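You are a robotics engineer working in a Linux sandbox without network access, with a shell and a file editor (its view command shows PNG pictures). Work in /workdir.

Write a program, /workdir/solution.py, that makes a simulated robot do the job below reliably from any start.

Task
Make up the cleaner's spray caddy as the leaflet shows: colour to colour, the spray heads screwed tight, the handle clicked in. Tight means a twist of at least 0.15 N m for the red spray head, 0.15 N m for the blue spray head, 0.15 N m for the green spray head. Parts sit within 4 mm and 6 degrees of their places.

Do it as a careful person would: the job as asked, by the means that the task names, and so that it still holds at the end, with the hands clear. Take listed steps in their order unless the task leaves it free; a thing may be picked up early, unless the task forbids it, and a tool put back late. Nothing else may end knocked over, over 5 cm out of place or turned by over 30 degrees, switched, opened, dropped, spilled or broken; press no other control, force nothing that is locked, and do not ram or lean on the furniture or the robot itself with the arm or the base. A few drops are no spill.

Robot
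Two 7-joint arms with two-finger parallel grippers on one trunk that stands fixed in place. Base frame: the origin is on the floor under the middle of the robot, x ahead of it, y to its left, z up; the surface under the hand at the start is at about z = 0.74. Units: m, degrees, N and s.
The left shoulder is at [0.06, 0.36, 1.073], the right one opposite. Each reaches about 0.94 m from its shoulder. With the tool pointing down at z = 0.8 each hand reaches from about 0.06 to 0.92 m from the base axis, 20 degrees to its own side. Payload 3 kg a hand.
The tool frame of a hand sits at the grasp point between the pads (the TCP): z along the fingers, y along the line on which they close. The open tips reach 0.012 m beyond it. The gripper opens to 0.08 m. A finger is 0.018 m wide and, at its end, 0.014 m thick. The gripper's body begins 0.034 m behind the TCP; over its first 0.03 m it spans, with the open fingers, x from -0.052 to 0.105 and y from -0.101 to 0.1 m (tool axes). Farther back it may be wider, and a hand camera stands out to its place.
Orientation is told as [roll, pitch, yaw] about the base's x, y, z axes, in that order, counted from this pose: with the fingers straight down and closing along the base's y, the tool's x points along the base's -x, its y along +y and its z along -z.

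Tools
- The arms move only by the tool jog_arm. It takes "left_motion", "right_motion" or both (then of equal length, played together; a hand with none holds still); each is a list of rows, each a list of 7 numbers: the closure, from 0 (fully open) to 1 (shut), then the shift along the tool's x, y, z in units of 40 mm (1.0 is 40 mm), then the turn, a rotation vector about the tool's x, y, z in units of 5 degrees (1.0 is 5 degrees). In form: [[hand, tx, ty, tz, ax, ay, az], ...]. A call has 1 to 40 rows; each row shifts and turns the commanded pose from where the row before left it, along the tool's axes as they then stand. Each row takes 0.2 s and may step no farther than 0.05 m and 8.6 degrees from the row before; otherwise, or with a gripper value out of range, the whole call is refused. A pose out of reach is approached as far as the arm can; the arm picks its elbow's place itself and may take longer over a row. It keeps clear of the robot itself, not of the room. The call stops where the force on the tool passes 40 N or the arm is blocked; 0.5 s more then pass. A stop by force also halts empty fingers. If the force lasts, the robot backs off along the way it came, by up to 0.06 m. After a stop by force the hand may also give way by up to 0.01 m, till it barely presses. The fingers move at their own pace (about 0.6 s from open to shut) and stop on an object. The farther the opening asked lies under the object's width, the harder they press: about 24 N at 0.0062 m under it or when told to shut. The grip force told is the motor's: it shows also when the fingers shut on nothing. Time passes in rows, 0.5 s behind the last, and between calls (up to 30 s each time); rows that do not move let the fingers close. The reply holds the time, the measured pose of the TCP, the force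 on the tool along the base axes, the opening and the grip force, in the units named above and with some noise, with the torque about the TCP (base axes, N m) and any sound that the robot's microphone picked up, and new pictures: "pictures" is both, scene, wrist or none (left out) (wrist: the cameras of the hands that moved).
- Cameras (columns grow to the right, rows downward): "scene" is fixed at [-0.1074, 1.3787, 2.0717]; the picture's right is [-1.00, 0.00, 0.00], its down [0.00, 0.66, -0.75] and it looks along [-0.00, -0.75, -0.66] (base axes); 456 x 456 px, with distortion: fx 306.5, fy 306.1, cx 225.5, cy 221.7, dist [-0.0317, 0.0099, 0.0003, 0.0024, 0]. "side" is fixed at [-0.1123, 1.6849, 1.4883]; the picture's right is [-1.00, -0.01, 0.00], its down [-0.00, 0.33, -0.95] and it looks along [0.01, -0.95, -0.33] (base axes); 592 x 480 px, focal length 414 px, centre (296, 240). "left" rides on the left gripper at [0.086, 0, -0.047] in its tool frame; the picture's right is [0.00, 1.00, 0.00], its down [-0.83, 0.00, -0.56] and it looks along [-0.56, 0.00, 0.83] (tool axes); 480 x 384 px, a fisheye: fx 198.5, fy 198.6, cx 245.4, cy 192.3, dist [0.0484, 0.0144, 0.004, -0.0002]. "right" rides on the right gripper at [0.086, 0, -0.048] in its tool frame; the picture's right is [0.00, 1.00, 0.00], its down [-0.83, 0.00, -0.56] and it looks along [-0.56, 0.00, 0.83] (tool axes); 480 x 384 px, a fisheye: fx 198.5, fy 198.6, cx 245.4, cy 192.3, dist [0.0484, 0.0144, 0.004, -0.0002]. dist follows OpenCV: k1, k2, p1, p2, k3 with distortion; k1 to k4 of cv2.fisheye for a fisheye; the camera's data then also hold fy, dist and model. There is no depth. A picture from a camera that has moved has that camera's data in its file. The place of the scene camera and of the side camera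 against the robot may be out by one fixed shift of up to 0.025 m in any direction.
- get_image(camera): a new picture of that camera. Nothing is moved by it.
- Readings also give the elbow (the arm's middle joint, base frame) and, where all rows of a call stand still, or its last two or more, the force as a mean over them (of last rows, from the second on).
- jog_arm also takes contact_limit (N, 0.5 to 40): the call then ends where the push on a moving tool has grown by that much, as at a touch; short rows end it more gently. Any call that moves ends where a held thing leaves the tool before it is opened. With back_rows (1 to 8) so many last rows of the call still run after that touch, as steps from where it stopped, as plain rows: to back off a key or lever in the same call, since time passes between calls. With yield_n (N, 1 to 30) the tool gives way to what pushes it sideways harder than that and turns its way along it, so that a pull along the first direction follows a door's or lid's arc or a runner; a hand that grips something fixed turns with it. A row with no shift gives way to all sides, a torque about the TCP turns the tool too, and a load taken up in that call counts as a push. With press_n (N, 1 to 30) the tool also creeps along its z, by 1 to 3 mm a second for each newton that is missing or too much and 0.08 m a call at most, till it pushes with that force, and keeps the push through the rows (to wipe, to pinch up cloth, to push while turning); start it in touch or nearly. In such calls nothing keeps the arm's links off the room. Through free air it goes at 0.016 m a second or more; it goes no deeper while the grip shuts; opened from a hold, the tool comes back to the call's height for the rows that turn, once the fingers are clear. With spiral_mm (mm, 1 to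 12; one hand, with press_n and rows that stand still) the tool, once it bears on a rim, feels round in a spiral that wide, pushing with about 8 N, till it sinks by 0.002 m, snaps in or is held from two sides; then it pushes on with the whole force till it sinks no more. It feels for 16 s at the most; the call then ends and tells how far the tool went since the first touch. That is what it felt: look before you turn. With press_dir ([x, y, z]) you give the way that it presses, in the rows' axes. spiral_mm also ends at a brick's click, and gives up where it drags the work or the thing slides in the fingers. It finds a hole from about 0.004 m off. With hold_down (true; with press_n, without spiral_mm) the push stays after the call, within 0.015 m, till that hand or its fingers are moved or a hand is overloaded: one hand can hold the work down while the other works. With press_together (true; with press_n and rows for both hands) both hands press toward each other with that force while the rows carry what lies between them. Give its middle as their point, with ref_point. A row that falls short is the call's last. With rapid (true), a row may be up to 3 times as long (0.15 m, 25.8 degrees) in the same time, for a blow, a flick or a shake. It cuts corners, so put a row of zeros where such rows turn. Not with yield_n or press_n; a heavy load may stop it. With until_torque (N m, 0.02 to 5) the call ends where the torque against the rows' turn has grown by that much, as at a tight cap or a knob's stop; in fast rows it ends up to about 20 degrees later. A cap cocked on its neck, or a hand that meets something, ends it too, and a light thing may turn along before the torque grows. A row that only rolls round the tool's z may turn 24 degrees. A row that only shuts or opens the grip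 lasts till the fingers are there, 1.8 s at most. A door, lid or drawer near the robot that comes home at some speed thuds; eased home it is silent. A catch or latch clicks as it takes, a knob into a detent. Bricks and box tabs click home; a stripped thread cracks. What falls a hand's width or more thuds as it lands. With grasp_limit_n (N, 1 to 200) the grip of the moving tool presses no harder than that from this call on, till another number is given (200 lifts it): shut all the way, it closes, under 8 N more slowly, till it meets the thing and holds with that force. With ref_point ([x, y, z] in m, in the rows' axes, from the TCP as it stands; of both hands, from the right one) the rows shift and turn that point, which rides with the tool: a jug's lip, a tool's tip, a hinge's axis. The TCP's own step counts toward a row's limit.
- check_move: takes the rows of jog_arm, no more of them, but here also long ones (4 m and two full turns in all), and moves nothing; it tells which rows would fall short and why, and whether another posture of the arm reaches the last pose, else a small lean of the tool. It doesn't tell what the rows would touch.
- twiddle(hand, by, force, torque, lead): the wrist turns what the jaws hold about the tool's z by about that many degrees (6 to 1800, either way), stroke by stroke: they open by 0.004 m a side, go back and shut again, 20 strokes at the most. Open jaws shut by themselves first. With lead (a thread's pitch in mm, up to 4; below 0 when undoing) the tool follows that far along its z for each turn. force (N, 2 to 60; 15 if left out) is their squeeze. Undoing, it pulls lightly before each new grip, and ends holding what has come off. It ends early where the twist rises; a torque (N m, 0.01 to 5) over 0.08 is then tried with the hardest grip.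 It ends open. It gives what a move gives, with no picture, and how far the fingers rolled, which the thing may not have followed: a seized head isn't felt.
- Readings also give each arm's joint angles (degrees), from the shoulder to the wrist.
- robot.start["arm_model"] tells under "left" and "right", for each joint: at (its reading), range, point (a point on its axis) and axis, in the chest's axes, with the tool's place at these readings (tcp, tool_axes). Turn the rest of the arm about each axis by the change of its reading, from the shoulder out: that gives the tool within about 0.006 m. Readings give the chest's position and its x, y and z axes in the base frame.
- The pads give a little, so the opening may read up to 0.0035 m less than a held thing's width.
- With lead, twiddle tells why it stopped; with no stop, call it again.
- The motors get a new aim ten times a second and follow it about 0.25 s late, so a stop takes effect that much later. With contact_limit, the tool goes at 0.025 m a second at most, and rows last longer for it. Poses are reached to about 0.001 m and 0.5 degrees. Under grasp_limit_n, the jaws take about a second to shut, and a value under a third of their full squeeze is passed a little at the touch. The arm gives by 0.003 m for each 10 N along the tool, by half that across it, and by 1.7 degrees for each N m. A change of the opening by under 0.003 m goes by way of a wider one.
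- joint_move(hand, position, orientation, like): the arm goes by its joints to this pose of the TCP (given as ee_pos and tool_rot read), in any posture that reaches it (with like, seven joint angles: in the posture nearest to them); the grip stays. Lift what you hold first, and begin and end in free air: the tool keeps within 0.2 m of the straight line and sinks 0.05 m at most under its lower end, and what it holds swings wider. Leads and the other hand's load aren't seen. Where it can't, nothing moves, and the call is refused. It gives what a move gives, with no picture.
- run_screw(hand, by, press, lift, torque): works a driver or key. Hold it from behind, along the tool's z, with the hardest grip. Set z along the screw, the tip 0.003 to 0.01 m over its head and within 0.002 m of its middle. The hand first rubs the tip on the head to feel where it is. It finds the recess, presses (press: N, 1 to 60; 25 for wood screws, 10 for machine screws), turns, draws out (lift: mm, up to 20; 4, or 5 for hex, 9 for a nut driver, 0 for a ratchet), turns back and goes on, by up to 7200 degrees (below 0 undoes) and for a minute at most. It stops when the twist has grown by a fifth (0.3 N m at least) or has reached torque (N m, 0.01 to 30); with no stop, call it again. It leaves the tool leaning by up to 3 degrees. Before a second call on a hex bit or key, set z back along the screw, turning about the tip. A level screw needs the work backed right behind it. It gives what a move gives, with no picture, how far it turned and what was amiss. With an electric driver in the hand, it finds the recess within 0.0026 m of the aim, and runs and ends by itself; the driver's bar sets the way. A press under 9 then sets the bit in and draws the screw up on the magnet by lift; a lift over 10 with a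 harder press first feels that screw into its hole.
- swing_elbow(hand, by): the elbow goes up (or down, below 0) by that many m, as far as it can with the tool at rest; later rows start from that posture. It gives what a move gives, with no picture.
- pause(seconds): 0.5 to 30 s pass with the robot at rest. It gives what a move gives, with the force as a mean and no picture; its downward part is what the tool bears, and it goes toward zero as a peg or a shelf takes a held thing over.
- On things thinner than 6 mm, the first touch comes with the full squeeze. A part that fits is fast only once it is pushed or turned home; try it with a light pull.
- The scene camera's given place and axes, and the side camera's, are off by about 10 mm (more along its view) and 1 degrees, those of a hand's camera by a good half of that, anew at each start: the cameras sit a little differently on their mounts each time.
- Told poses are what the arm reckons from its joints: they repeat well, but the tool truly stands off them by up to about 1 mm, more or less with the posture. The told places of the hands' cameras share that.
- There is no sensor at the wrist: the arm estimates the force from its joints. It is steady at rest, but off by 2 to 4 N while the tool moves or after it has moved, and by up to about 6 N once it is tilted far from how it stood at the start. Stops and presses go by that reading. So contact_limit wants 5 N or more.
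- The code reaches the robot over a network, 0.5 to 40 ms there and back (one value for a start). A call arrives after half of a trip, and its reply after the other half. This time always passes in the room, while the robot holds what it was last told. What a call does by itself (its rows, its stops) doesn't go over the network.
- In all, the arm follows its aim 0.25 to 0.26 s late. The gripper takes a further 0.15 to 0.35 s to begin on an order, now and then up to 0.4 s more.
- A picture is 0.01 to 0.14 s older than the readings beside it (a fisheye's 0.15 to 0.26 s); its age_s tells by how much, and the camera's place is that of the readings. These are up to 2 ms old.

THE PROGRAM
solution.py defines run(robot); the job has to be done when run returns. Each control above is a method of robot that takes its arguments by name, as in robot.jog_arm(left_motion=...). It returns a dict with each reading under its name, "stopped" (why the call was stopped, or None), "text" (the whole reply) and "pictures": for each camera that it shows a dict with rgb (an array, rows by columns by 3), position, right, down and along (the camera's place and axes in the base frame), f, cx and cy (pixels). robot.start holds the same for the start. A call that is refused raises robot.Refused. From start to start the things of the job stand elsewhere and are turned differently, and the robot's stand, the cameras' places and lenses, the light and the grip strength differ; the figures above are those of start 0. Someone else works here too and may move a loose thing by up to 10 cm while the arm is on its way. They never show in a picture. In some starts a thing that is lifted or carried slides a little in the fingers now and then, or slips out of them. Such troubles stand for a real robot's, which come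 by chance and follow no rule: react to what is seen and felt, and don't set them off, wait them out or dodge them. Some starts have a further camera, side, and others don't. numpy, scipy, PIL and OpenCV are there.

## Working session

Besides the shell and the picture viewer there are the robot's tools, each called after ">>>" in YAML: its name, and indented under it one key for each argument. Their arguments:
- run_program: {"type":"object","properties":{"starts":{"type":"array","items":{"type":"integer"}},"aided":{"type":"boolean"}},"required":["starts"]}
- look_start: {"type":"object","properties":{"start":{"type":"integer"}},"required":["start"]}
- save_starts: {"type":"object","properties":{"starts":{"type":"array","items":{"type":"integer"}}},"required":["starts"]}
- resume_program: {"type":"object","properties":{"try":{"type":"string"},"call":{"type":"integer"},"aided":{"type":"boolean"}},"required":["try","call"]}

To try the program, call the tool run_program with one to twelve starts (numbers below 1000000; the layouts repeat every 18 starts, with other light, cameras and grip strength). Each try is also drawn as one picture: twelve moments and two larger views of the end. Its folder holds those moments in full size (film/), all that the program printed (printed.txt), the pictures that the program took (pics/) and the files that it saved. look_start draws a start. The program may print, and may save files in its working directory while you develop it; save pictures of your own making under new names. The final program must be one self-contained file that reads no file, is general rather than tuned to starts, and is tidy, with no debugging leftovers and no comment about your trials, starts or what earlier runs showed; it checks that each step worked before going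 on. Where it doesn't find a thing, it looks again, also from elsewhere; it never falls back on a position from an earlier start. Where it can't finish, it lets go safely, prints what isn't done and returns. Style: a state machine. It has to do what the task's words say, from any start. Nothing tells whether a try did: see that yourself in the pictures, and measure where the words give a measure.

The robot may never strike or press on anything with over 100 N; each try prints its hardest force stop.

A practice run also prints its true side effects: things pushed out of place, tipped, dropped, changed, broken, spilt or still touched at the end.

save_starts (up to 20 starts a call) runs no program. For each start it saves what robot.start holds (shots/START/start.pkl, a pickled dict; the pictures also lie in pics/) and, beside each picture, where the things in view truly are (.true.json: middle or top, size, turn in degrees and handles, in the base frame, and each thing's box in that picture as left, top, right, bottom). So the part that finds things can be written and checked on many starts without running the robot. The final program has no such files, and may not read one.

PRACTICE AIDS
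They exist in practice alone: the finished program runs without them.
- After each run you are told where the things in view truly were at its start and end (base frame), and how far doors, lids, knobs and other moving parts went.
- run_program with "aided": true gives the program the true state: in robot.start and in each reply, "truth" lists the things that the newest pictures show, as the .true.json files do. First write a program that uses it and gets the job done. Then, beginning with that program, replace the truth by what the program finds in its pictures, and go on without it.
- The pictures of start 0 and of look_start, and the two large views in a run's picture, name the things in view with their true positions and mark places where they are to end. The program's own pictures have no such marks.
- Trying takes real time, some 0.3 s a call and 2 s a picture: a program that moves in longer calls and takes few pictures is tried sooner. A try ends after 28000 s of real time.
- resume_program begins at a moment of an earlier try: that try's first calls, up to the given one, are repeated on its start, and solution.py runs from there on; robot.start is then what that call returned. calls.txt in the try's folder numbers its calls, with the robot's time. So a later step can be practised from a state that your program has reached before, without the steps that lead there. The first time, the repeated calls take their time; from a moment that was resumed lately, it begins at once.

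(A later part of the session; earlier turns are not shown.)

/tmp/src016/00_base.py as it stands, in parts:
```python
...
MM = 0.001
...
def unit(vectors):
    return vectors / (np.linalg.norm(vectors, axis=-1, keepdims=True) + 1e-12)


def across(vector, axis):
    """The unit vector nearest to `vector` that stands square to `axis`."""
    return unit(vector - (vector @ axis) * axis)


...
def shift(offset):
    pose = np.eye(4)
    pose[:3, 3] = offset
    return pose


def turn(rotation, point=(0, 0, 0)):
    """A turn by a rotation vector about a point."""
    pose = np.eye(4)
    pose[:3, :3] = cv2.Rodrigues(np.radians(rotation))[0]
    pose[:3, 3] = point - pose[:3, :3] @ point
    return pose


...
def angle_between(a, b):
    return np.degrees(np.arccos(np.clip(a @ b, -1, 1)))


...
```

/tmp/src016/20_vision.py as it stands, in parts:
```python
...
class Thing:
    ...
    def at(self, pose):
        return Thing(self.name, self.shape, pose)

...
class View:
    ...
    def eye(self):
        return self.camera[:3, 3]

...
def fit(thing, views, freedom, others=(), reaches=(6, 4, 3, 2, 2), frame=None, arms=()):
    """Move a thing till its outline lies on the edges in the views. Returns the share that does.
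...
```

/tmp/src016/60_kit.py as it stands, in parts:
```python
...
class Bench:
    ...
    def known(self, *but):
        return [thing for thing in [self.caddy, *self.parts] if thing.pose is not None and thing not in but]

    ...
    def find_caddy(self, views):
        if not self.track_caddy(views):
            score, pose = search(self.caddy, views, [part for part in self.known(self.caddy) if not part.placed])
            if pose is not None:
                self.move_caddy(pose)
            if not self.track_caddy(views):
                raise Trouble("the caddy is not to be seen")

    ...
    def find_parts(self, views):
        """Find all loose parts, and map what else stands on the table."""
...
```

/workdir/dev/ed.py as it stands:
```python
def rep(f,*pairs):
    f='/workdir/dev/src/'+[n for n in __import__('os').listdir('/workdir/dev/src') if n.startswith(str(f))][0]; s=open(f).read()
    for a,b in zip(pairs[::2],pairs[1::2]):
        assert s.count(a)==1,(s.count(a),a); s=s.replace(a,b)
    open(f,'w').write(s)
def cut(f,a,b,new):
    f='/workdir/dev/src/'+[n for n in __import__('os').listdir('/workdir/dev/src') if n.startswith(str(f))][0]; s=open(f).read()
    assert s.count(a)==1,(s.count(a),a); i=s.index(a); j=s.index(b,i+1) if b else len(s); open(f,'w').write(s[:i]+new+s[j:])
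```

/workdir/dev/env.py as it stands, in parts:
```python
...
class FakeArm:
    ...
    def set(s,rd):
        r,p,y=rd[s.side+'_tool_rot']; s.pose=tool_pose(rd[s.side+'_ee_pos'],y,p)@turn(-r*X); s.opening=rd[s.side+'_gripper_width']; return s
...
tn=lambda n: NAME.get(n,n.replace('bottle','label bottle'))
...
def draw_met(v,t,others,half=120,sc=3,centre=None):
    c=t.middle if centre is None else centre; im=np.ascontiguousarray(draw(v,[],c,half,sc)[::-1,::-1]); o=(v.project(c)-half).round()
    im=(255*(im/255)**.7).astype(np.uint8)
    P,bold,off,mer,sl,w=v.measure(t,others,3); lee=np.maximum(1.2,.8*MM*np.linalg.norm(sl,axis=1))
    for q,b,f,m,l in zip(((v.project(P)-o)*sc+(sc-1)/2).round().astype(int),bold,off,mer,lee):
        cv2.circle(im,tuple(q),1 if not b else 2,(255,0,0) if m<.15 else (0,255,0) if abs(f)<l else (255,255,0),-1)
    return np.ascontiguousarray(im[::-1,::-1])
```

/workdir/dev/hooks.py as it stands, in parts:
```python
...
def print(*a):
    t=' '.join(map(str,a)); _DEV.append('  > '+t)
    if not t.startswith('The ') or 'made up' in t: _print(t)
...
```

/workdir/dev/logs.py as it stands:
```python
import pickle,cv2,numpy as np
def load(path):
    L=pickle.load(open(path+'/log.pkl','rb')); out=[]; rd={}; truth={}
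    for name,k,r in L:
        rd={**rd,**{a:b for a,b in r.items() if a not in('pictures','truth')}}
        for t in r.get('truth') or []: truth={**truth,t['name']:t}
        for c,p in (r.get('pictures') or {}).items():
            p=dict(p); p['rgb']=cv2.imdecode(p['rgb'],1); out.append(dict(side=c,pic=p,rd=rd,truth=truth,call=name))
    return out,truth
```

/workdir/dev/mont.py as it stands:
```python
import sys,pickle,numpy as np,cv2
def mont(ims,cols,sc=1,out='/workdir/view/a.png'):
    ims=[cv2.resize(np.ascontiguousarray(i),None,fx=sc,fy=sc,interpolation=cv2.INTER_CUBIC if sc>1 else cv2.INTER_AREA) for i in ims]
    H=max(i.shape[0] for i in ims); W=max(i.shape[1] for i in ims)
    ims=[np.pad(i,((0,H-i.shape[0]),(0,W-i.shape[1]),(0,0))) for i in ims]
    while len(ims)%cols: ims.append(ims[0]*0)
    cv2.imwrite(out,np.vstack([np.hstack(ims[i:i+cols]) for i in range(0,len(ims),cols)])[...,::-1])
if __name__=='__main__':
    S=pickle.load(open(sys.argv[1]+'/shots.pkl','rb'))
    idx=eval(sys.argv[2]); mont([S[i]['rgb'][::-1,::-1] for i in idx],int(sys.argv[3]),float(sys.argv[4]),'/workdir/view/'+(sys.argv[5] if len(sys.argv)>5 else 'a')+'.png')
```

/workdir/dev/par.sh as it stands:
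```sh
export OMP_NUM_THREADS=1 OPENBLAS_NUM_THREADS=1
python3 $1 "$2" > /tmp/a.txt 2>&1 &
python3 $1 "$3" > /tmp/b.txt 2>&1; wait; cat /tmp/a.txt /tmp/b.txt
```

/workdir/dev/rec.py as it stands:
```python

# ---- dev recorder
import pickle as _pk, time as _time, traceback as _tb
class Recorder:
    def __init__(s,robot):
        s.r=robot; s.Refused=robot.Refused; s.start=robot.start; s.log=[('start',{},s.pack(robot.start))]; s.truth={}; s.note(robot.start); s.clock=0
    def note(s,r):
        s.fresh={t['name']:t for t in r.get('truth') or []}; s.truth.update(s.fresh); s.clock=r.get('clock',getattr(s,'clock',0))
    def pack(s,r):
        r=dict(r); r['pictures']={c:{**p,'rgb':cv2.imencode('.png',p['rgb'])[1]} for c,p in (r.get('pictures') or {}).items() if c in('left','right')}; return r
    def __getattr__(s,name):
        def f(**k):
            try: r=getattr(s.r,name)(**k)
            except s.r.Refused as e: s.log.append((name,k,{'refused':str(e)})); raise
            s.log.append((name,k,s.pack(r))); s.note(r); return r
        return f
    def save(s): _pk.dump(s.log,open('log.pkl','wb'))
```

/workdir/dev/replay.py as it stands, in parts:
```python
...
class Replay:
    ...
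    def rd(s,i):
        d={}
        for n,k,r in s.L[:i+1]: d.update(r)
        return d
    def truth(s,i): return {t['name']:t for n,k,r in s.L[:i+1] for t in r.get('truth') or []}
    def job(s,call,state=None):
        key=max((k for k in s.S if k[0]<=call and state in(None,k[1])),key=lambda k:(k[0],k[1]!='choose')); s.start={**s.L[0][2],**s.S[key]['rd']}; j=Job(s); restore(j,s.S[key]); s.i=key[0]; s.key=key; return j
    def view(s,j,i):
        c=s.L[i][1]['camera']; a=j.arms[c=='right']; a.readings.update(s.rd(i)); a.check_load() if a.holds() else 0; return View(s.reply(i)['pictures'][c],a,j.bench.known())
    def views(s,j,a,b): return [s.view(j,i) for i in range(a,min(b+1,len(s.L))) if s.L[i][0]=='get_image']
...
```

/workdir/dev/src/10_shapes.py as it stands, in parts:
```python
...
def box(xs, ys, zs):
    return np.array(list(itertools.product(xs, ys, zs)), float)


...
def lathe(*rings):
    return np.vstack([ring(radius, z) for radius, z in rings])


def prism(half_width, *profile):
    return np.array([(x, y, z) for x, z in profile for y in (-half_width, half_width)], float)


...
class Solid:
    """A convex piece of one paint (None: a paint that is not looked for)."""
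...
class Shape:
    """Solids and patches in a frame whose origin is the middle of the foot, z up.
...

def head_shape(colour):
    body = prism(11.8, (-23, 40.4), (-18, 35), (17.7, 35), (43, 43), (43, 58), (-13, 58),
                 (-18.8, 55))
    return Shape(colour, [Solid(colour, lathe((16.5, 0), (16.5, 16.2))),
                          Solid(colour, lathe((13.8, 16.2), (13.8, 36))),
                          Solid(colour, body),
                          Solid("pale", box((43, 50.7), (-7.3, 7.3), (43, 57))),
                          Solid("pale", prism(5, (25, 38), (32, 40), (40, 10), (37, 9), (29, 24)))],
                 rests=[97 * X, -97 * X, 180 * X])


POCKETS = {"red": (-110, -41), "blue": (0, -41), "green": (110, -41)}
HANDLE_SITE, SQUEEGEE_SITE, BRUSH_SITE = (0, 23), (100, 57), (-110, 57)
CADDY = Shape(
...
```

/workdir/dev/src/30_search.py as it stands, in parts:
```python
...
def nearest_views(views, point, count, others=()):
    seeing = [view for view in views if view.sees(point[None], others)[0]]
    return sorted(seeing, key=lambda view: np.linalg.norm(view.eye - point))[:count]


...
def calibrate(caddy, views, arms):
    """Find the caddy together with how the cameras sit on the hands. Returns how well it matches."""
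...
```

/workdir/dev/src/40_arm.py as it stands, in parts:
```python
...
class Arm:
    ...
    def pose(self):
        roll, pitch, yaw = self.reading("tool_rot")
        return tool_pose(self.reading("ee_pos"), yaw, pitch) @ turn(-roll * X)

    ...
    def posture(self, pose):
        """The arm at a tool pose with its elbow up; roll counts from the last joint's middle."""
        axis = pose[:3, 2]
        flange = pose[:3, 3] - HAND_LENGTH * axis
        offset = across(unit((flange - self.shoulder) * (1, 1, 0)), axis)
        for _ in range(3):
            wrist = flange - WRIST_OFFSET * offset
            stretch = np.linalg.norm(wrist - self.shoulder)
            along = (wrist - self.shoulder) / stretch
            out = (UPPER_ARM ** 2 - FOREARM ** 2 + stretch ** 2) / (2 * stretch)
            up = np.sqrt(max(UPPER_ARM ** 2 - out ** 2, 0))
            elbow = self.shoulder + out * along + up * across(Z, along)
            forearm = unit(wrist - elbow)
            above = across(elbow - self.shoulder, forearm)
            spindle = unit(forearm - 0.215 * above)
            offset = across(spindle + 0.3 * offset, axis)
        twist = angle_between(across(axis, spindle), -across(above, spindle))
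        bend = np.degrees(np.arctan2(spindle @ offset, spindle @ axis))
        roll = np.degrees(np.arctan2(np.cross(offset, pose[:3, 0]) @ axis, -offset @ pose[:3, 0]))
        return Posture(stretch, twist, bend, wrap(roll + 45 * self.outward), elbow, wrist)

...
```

```bash
cd /workdir/dev; cat > hop.py <<'E'
"""hop.py run:a:b  where the pushes ended, against the last one, in the tool's level axes"""
from env import *
for a in sys.argv[1:]:
    run,i0,i1=a.split(':'); L=pickle.load(open(f'/workdir/runs/{run}/log.pkl','rb')); P=[]
    for i in range(int(i0),int(i1)+1):
        n,k,r=L[i]
        if 'contact_limit' in k:
            s='left' if 'left_motion' in k else 'right'; T=FakeArm(s).set(r).pose; P.append(T[:3,3])
    x=unit(T[:3,0]*(1,1,0)); M=np.c_[x,np.cross(Z,x),Z]
    print(a,f'lean {angle_between(T[:3,2],-Z):.0f}',' '.join('(%.1f %.1f|%.1f)'%tuple((p-P[-1])@M/MM) for p in P))
E
python3 hop.py 016_start0:230:278 016_start0:346:378 015_start13:208:224 016_start11:163:180 016_start11:335:346 016_start2:234:247 016_start2:105:170; sed -n '/^\[105/,+4p;/^\[16[12]/,+6p' ../runs/016_start2/dev.txt | cut -c1-150
```

```text
016_start0:230:278 lean 0 (1.3 1.3|7.9) (2.7 -0.0|9.9) (-0.2 0.7|8.2) (2.1 1.6|9.7) (0.6 -0.7|7.3) (1.5 1.3|8.1) (1.8 -0.5|9.5) (4.0 0.4|9.8) (3.4 1.7|9.8) (2.2 3.0|9.7) (1.2 2.6|9.8) (-0.5 1.4|8.0) (-1.4 0.9|8.1) (-0.4 -0.8|9.8) (1.0 -1.7|9.6) (2.7 -1.7|9.8) (3.4 -1.0|10.0) (0.8 1.0|9.3) (1.9 0.1|9.7) (0.0 0.0|0.0)
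016_start0:346:378 lean 0 (2.4 1.0|8.3) (3.0 0.2|9.9) (1.1 0.8|7.9) (2.9 1.6|9.8) (1.4 -0.2|7.2) (1.7 1.6|7.9) (2.9 -0.8|9.8) (4.3 0.5|9.6) (4.9 2.2|9.7) (2.7 2.3|9.8) (1.7 3.2|9.5) (0.2 2.1|7.9) (0.0 0.0|0.0)
015_start13:208:224 lean 21 (0.3 0.7|6.1) (2.0 0.3|7.9) (-0.4 -0.0|8.4) (0.8 1.4|6.0) (0.0 0.0|0.0)
016_start11:163:180 lean 40 (1.9 0.4|8.2) (1.5 0.5|8.0) (-0.2 0.8|9.7) (1.3 1.2|9.8) (0.0 0.0|0.0)
016_start11:335:346 lean 0 (0.2 1.5|7.7) (2.5 0.5|9.6) (0.0 0.0|0.0)
016_start2:234:247 lean 0 (1.5 -0.5|7.9) (2.9 0.3|9.8) (0.0 0.0|0.0)
016_start2:105:170 lean 0 (0.9 -1.6|23.6) (1.2 -1.5|0.2) (1.0 -2.0|0.1) (0.8 0.0|0.2) (0.8 -0.2|0.1) (-0.2 -2.0|0.4) (-0.1 -2.0|0.2) (-0.4 -1.0|0.2) (-0.3 -1.0|0.1) (0.9 -2.4|0.2) (0.9 -2.6|0.2) (-0.5 -1.7|0.1) (-0.4 -1.9|0.0) (2.0 -0.4|0.1) (2.0 -0.5|0.0) (0.7 0.7|0.3) (0.7 0.8|0.2) (-0.1 0.9|0.2) (-0.0 0.8|0.1) (-1.7 -0.6|0.3) (-1.9 -0.7|0.1) (-1.9 -1.6|0.0) (-1.5 -0.9|0.1) (-2.0 -3.0|0.3) (-1.8 -3.2|0.2) (-0.5 -3.6|0.3) (-0.2 -3.8|0.1) (0.9 -3.1|0.2) (1.1 -3.1|0.0) (2.4 -2.8|0.1) (2.0 -2.9|-0.1) (3.1 -1.4|0.1) (3.1 -1.3|0.1) (2.2 -0.4|0.1) (2.4 0.0|-0.1) (0.3 0.1|26.2) (0.0 0.0|0.0)
[105 196.1s] PUT_IN red refill
  grip [107] [ 0.2 -0.2  0.2] [0.1 0.  0. ] red refill err [0.1 0.3 0.4] tilt 0.3/0 yaw 152.0/-42.0 foot 0.905
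  grip [109] [-0.2  0.1 -0.3] [ 0. -0. -0.] red refill err [ 0.4 -0.   1. ] tilt 0.3/0 yaw 122.1/-72.0 foot 0.903
  push [112] 109.0 went 104.6 hit True z 0.9007 F [-0.6, -1.7, -0.2]
  push [113] 5.0 went 0.5 hit False z 0.9006 F [-1.0, -3.3, 8.2]
[161 276.8s] RECOVER red refill
   red refill err [1.  0.6 4.1] tilt 0.2/0 yaw 122.1/-70.0 foot 0.899
[162 279.9s] PUT_IN red refill
  grip [164] [ 0.6 -0.3  3. ] [ 0.1 -0.   0. ] red refill err [0.8 0.3 1. ] tilt 0.2/0 yaw 152.2/-40.0 foot 0.9
  grip [166] [-0.   0.4  0. ] [-0.1  0.   0. ] red refill err [ 0.2 -0.4  0.7] tilt 0.0/0 yaw 47.6/-144.0 foot 0.903
  push [169] 109.0 went 107.0 hit False z 0.9005 F [-0.1, -2.2, 3.5]
  > The red refill is in.
```

```bash
cd /workdir/dev; cat > s1.py <<'E'
"""replay the first survey of runs: errors of every thing in its own frame"""
from replay import *
for run in eval(sys.argv[1]):
    R=Replay(run); j=R.job(0); b=j.bench; end=min(c for c,s in R.S if c>0); vs=R.views(j,0,end); T=R.truth(end); t0=time.time()
    sc=calibrate(b.caddy,vs,j.arms); vs=R.views(j,0,end); sc=calibrate(b.caddy,vs,j.arms); b.find_caddy(vs)
    try: b.find_parts(vs)
    except Trouble as e: print(e)
    out=[]
    for t in b.known():
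        u=T.get(tn(t.name)); O=b.known(t); near=nearest_views(vs,t.middle,6,O); s=fit(t.at(t.pose),near,[1]*6,O,(2,))
        out.append(f"{''.join(w[0] for w in t.name.split()) if ' ' in t.name else t.name[:3]} {s:.2f} %.1f %.1f %.1f"%tuple((t.middle-u['centre'])@(t.pose[:3,:3] if t.shape.period else np.eye(3))/MM)+(f' L{t.lean:.0f}/{u["tilt"]}' if abs(t.lean-u['tilt'])>1.2 else ''))
    print(run,f'{sc:.2f} {time.time()-t0:.0f}s',' | '.join(out),flush=True)
E
sh par.sh s1.py "['015_start13','016_start0','016_start12','016_start15']" "['016_start11','016_start5','016_start2']"; cat shapefit.py | head -60
```

```text
015_start13 1.00 19s cad 0.97 0.2 -0.9 0.0 | rb 0.92 -1.0 0.2 0.6 | bb 0.88 -0.7 -0.1 0.7 | gb 0.94 -0.9 0.8 0.8 | rr 0.91 -2.0 -0.0 0.9 | br 0.91 -1.7 -0.4 0.5 | gr 0.86 -1.4 -0.1 0.8 | rsh 0.93 -0.4 -0.7 -0.0 | bsh 0.92 0.5 -1.0 -0.1 | gsh 0.94 0.9 -0.2 0.0 | han 0.89 -1.5 -0.3 -0.1 | squ 0.90 -1.7 0.5 0.9 | bru 0.77 -2.0 -0.5 0.3
016_start0 1.00 21s cad 0.97 -0.6 -0.7 -0.1 | rb 0.94 0.2 -0.3 0.6 | bb 0.88 0.2 0.5 0.7 | gb 0.95 0.3 0.1 0.6 | rr 0.90 -0.1 0.7 0.6 | br 0.86 0.6 0.3 0.3 | gr 0.90 0.4 0.9 0.9 | rsh 0.92 -0.2 0.8 0.0 | bsh 0.93 0.2 -0.2 -0.0 | gsh 0.93 -0.4 -0.5 -0.0 | han 0.74 0.9 0.4 0.2 | squ 0.91 0.9 1.2 0.1 | bru 0.86 0.1 0.6 0.0
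016_start12 1.00 23s cad 0.97 -1.7 -0.8 -0.1 | rb 0.90 -0.7 0.8 0.8 | bb 0.83 -1.1 0.6 0.5 | gb 0.93 -0.8 0.9 0.6 | rr 0.93 -3.3 0.1 0.1 | br 0.81 -1.9 -0.3 -0.0 | gr 0.89 -2.1 -0.1 -0.1 | rsh 0.92 -1.3 -0.1 -0.0 | bsh 0.89 -1.2 -0.2 -0.7 | gsh 0.88 0.1 0.1 -1.2 | han 0.83 1.6 -0.3 -0.1 | squ 0.87 -1.9 -0.1 -0.1 | bru 0.87 -2.7 0.1 0.1
016_start15 1.00 19s cad 0.97 0.9 -0.2 -0.1 | rb 0.90 0.3 0.6 0.7 | bb 0.83 -0.9 1.2 0.7 | gb 0.93 -0.2 0.1 0.8 | rr 0.91 0.9 0.3 0.1 | br 0.93 1.0 0.6 0.3 | gr 0.93 -0.0 0.4 -0.0 | rsh 0.96 -0.1 0.7 0.0 | bsh 0.85 0.2 -0.4 0.0 | gsh 0.95 0.1 0.6 -0.0 | han 0.87 -0.7 -0.3 0.0 | squ 0.91 0.3 0.8 0.1 | bru 0.88 0.0 0.5 0.3
016_start11 1.00 21s cad 0.99 0.5 0.2 -0.1 | rb 0.87 -0.1 -0.3 0.5 | bb 0.87 0.2 -0.4 0.6 | gb 0.98 -0.4 -0.7 0.7 | rr 0.93 -0.3 -0.2 0.2 | br 0.82 -0.5 -0.5 -0.3 | gr 0.88 -0.4 -0.5 -0.0 | rsh 0.90 0.3 0.2 -0.0 | bsh 0.83 0.8 -0.3 -0.3 | gsh 0.94 0.8 -0.2 -0.0 | han 0.83 -0.1 -0.6 -0.2 | squ 0.89 0.5 -1.1 -0.6 | bru 0.85 -0.6 -0.7 -0.3
016_start5 1.00 21s cad 0.97 0.4 -1.0 0.1 | rb 0.93 -0.4 -0.1 0.7 | bb 0.95 -0.7 -0.5 0.6 | gb 0.92 0.0 0.6 0.6 | rr 0.92 -1.7 0.9 1.1 | br 0.82 -1.4 0.9 1.0 | gr 0.78 -1.4 0.7 0.7 | rsh 0.97 -0.6 0.5 -0.1 | bsh 0.84 -1.0 -0.1 -0.9 | gsh 0.92 -0.7 -0.4 -0.0 | han 0.79 -1.0 0.5 0.4 | squ 0.88 -1.1 0.5 0.5 | bru 0.87 -1.6 0.2 0.3
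016_start2 1.00 31s cad 0.98 -1.1 0.1 -0.1 | rb 0.90 0.4 0.9 0.6 | bb 0.82 0.7 -0.5 0.6 | gb 0.94 0.2 -0.4 0.6 | rr 0.92 1.5 0.4 0.8 | br 0.88 1.8 0.1 0.3 | gr 0.86 0.5 0.3 1.0 | rsh 0.75 -0.2 -0.2 -0.0 | bsh 0.79 -0.6 -0.3 -0.3 | gsh 0.97 0.9 0.2 -0.0 | han 0.70 1.1 0.6 0.7 | squ 0.88 -1.3 -0.2 0.2 | bru 0.84 1.6 0.3 0.5
from env import *
def refine(make,p0,sets,iters=4,sig=1.0):
    """sets: list of (thing, views, freedom, others, arg); finite differences on the support function."""
    p=np.array(p0,float)
    for it in range(iters):
        rows=[];offs=[];ws=[]
        for t,vs,fr,oth,arg in sets:
            t.shape=make(p,arg); fit(t,vs,fr,oth,(3,2,2))
        var=[make(p+.3*e,sets[0][4]) for e in np.eye(len(p))]
        H=np.eye(len(p))/sig**2; g=-(p-p0)/sig**2; allo=[]
        for t,vs,fr,oth,arg in sets:
            J=[];o=[];w=[]
            for v in vs:
                m=v.measure(t,oth,2)
                if not m: continue
                pts,off,mer,sl=m; eye=carry(inverse(t.pose),v.eye); loc=carry(inverse(t.pose),pts); n=sl@t.pose[:3,:3]
                pieces=t.shape.solids+t.shape.patches
                which=np.argmin([cKDTree(q.edges[:,0]).query(loc)[0] for q in pieces],0)
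                def sup(sh): 
                    ps=sh.solids+sh.patches; r=np.zeros(len(loc))
                    for k in set(which): r[which==k]=(n[which==k]@ps[k].corners.T).max(1)
                    return r
                s0=sup(t.shape)
                J.append(np.c_[np.array([(sup(s)-s0)/.3 for s in var]).T,twist_slopes(shift(t.middle),pts,sl)]); o.append(off); w.append(mer/(1+(off/1.0)**2)**2/np.maximum(1,np.linalg.norm(sl,axis=1)/1500)**2)
            if not J: continue
            J=np.vstack(J);o=np.concatenate(o);w=np.concatenate(w); A=J.T*w@J; b=J.T*w@o; k=len(p); A[k:,k:]+=np.diag(np.clip(fr,1e-3,None)**-2.)
            K=A[:k,k:]@np.linalg.inv(A[k:,k:]); H+=(A[:k,:k]-K@A[k:,:k])*.1; g+=(b[:k]-K@b[k:])*.1; allo.append(o[w>.05])
        p+=np.clip(np.linalg.solve(H,g),-1,1)*1.3
    print(np.round(p,1).tolist(),np.median(abs(np.concatenate(allo))).round(3))
    return p
```

```bash
cd /workdir/dev; cat > g4.py <<'E'
from replay import *
ims=[]
for a in sys.argv[1:]:
    run,i=a.split(':'); i=int(i); R=Replay(run); j=R.job(i-1); v=R.view(j,i); t=j.part; O=j.bench.known(t)
    print(fit(t,[v],[1.5,1.5,1.5,1,1,1],O,(7,5,3,2,2)))
    ims.append(draw_met(v,t,O,half=80,sc=4.5))
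mont(ims,2)
E
python3 g4.py 016_start5:230 016_start5:244 016_start0:232 016_start0:225
```

```text
0.6834064441286152
0.5721754372630272
0.7567536361740359Traceback (most recent call last):
  File "/workdir/dev/g4.py", line 4, in <module>
    run,i=a.split(':'); i=int(i); R=Replay(run); j=R.job(i-1); v=R.view(j,i); t=j.part; O=j.bench.known(t)
                                                                 ~~~~~~^^^^^
  File "/workdir/dev/replay.py", line 19, in view
    c=s.L[i][1]['camera']; a=j.arms[c=='right']; a.readings.update(s.rd(i)); a.check_load() if a.holds() else 0; return View(s.reply(i)['pictures'][c],a,j.bench.known())
      ~~~~~~~~~^^^^^^^^^^
KeyError: 'camera'
```

View /workdir/view/a.png

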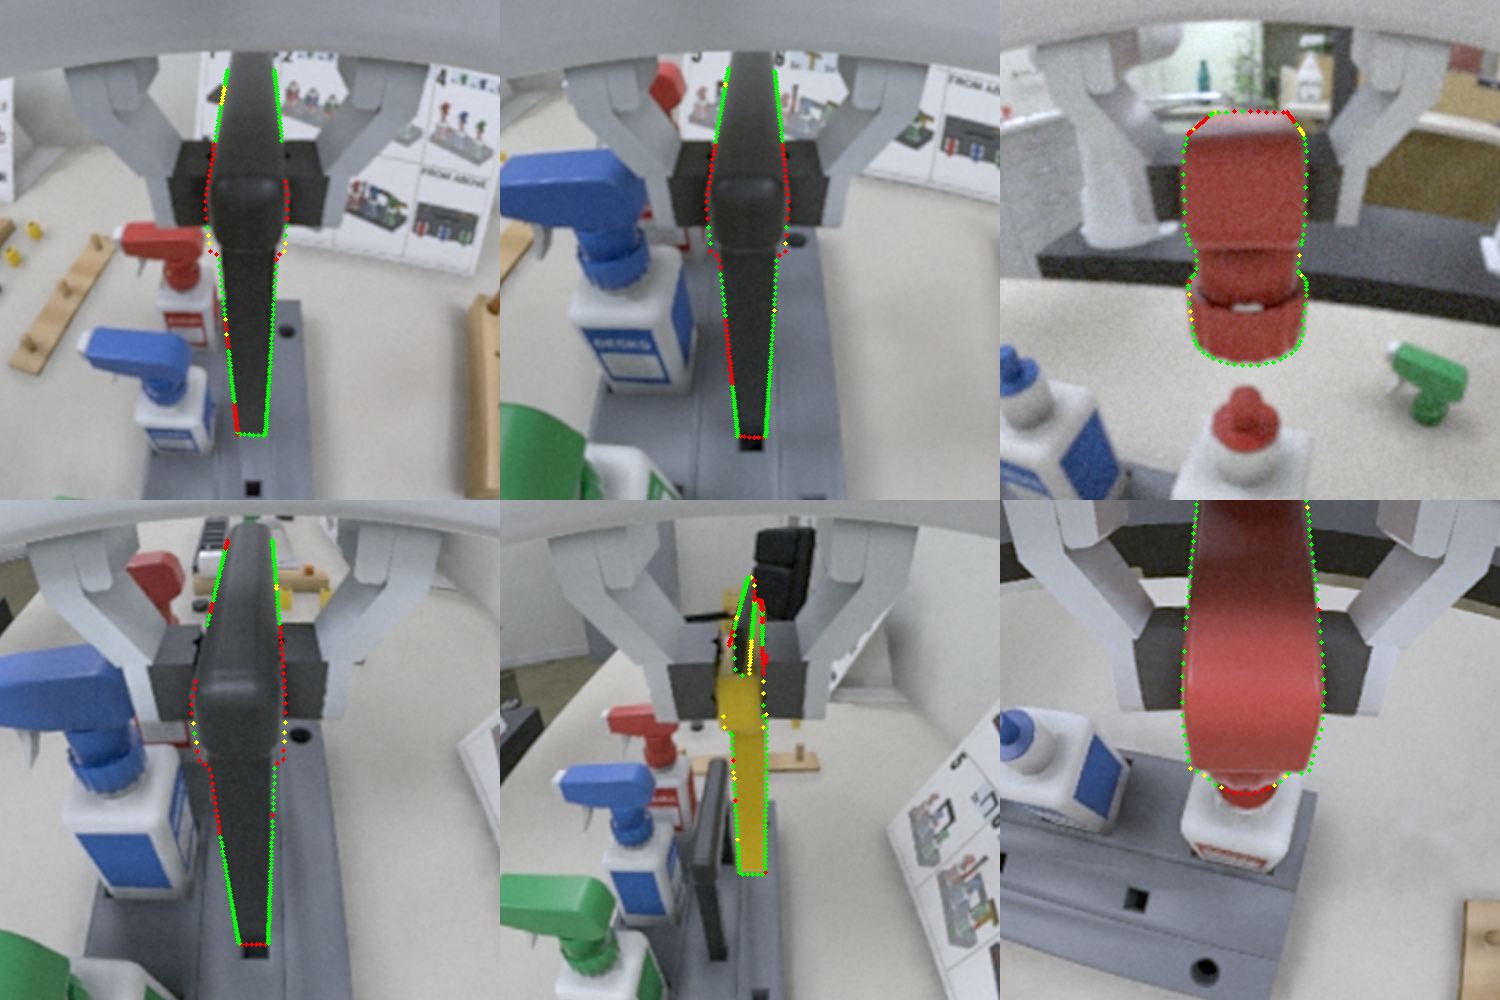

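```bash
cd /workdir/dev; sed -i "s/R=Replay(run); j=/R=Replay(run); i=max(k for k in range(i+1) if R.L[k][0]=='get_image'); j=/; s/half=80,sc=4.5/half=90,sc=3.3/" g4.py; python3 g4.py 016_start5:230 016_start5:244 016_start0:232 016_start0:225
```

```text
0.6834064441286152
0.5721754372630272
0.7567536361740359
0.750454484259844
```

View /workdir/view/a.png

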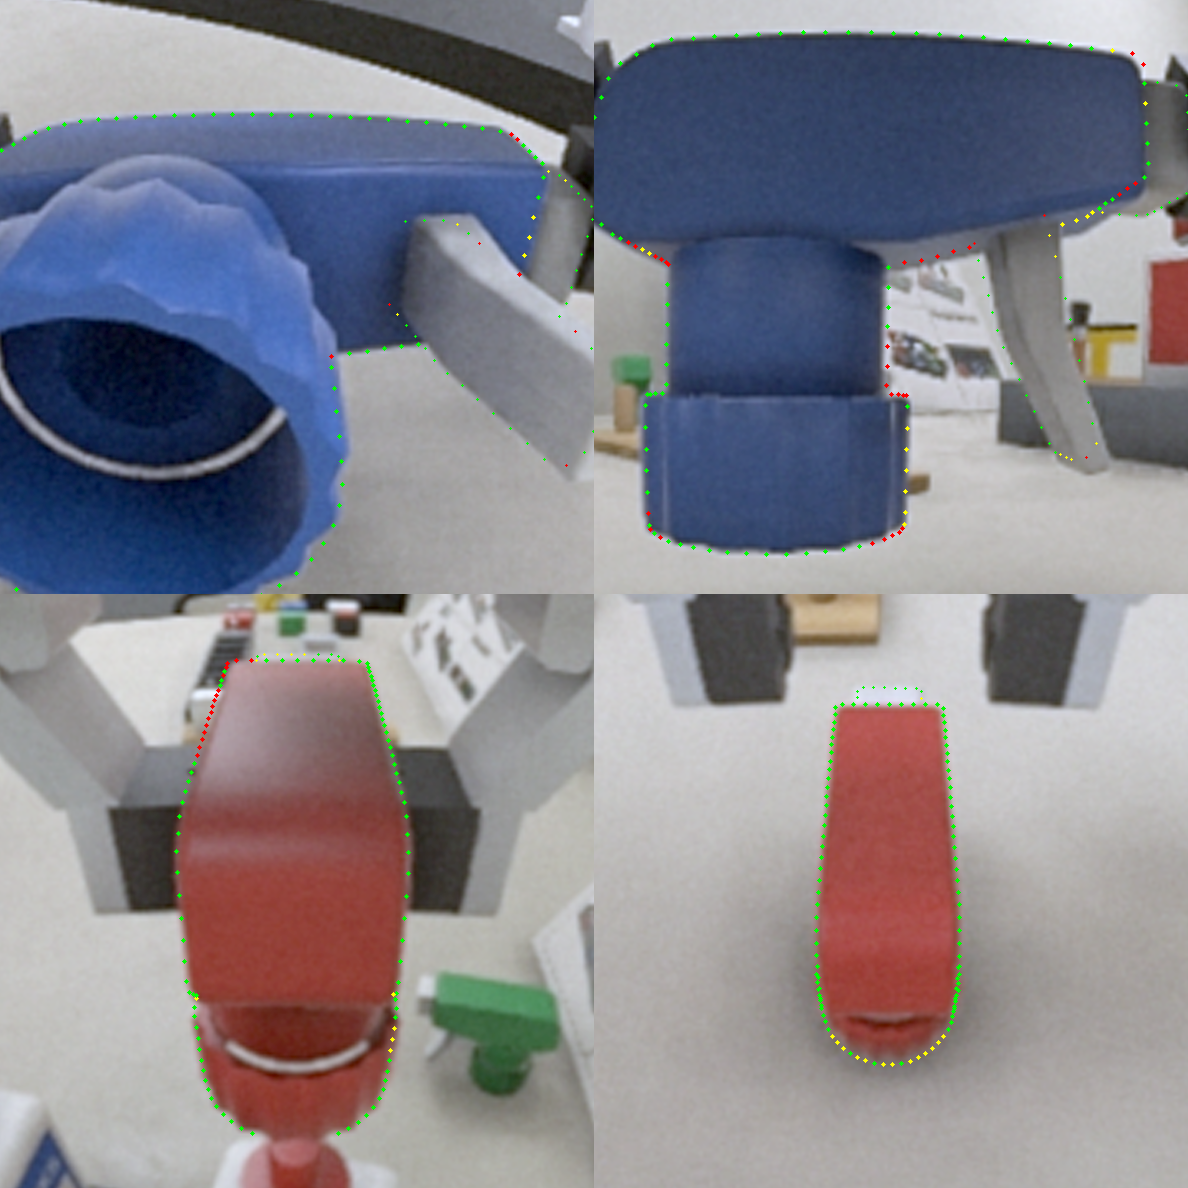

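```bash
cd /workdir/dev; export OMP_NUM_THREADS=1 OPENBLAS_NUM_THREADS=1; python3 - <<'E'
from ed import *
cut(10,'def head_shape','POCKETS =','''def head_shape(colour):
    body = prism(11.8, (-22.5, 40.4), (-17.5, 35), (18, 35), (43, 43), (43, 58), (-12.5, 58),
                 (-18.3, 55))
    trigger = prism(5, (26, 38), (33, 40), (41, 10), (38, 9), (30, 24))
    return Shape(colour, [Solid(colour, lathe((15.8, 0), (16.6, 4), (16.6, 16.2))),
                          Solid(colour, lathe((13.6, 16.2), (13.6, 36))),
                          Solid(colour, body),
                          Solid("pale", box((43, 51.2), (-7.3, 7.3), (43, 57))),
                          Solid("pale", trigger)],
                 rests=[97 * X, -97 * X, 180 * X])


''')
rep(40,'twist = angle_between(across(axis, spindle), -across(above, spindle))','twist = angle_between(np.cross(offset, axis), np.cross(above, forearm))')
E
cat > d5.py <<'E'
from replay import *
for run,i in(('016_start5',243),('016_start2',313),('016_start2',220),('016_start11',315),('016_start11',157),('016_start5',237)):
    R=Replay(run); j=R.job(i); a=j.arms[0]; a.readings.update(R.rd(i-1)); P=a.pose; out=[]
    for r in R.L[i][1]['left_motion']:
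        P=P@shift(np.array(r[1:4])*.04)@turn(np.array(r[4:])*5); p=a.posture(P); out.append(f'{p.twist:.0f}/{p.bend:.0f}')
    print(run,i,*out[::2],R.L[i][2]['left_joint angles'][4:6])
E
python3 d5.py
```

```text
016_start5 243 121/42 117/40 129/29 145/20 169/13 160/12 134/19 116/28 104/38 99/43 102/44 102/44 102/44 [-130.7, -11.9]
016_start2 313 126/42 123/39 134/29 149/20 171/13 159/12 134/18 117/26 104/35 95/44 98/45 98/45 98/45 [-136.8, -16.1]
016_start2 220 40/23 37/25 41/21 51/14 63/10 78/7 95/5 114/4 131/5 143/6 149/8 154/11 160/18 160/18 160/18 [156.9, 19.6]
016_start11 315 1/64 3/54 5/45 6/35 8/26 9/19 11/12 12/6 11/2 6/-1 4/-2 13/-1 13/-1 13/-1 [-26.2, -0.7]
016_start11 157 0/63 0/52 1/42 3/31 6/22 14/14 28/8 47/6 64/6 75/8 79/9 79/9 79/9 [-47.6, -2.1]
016_start5 237 40/5 109/15 118/35 117/45 117/46 117/46 117/46 [-117.4, 47.4]
```

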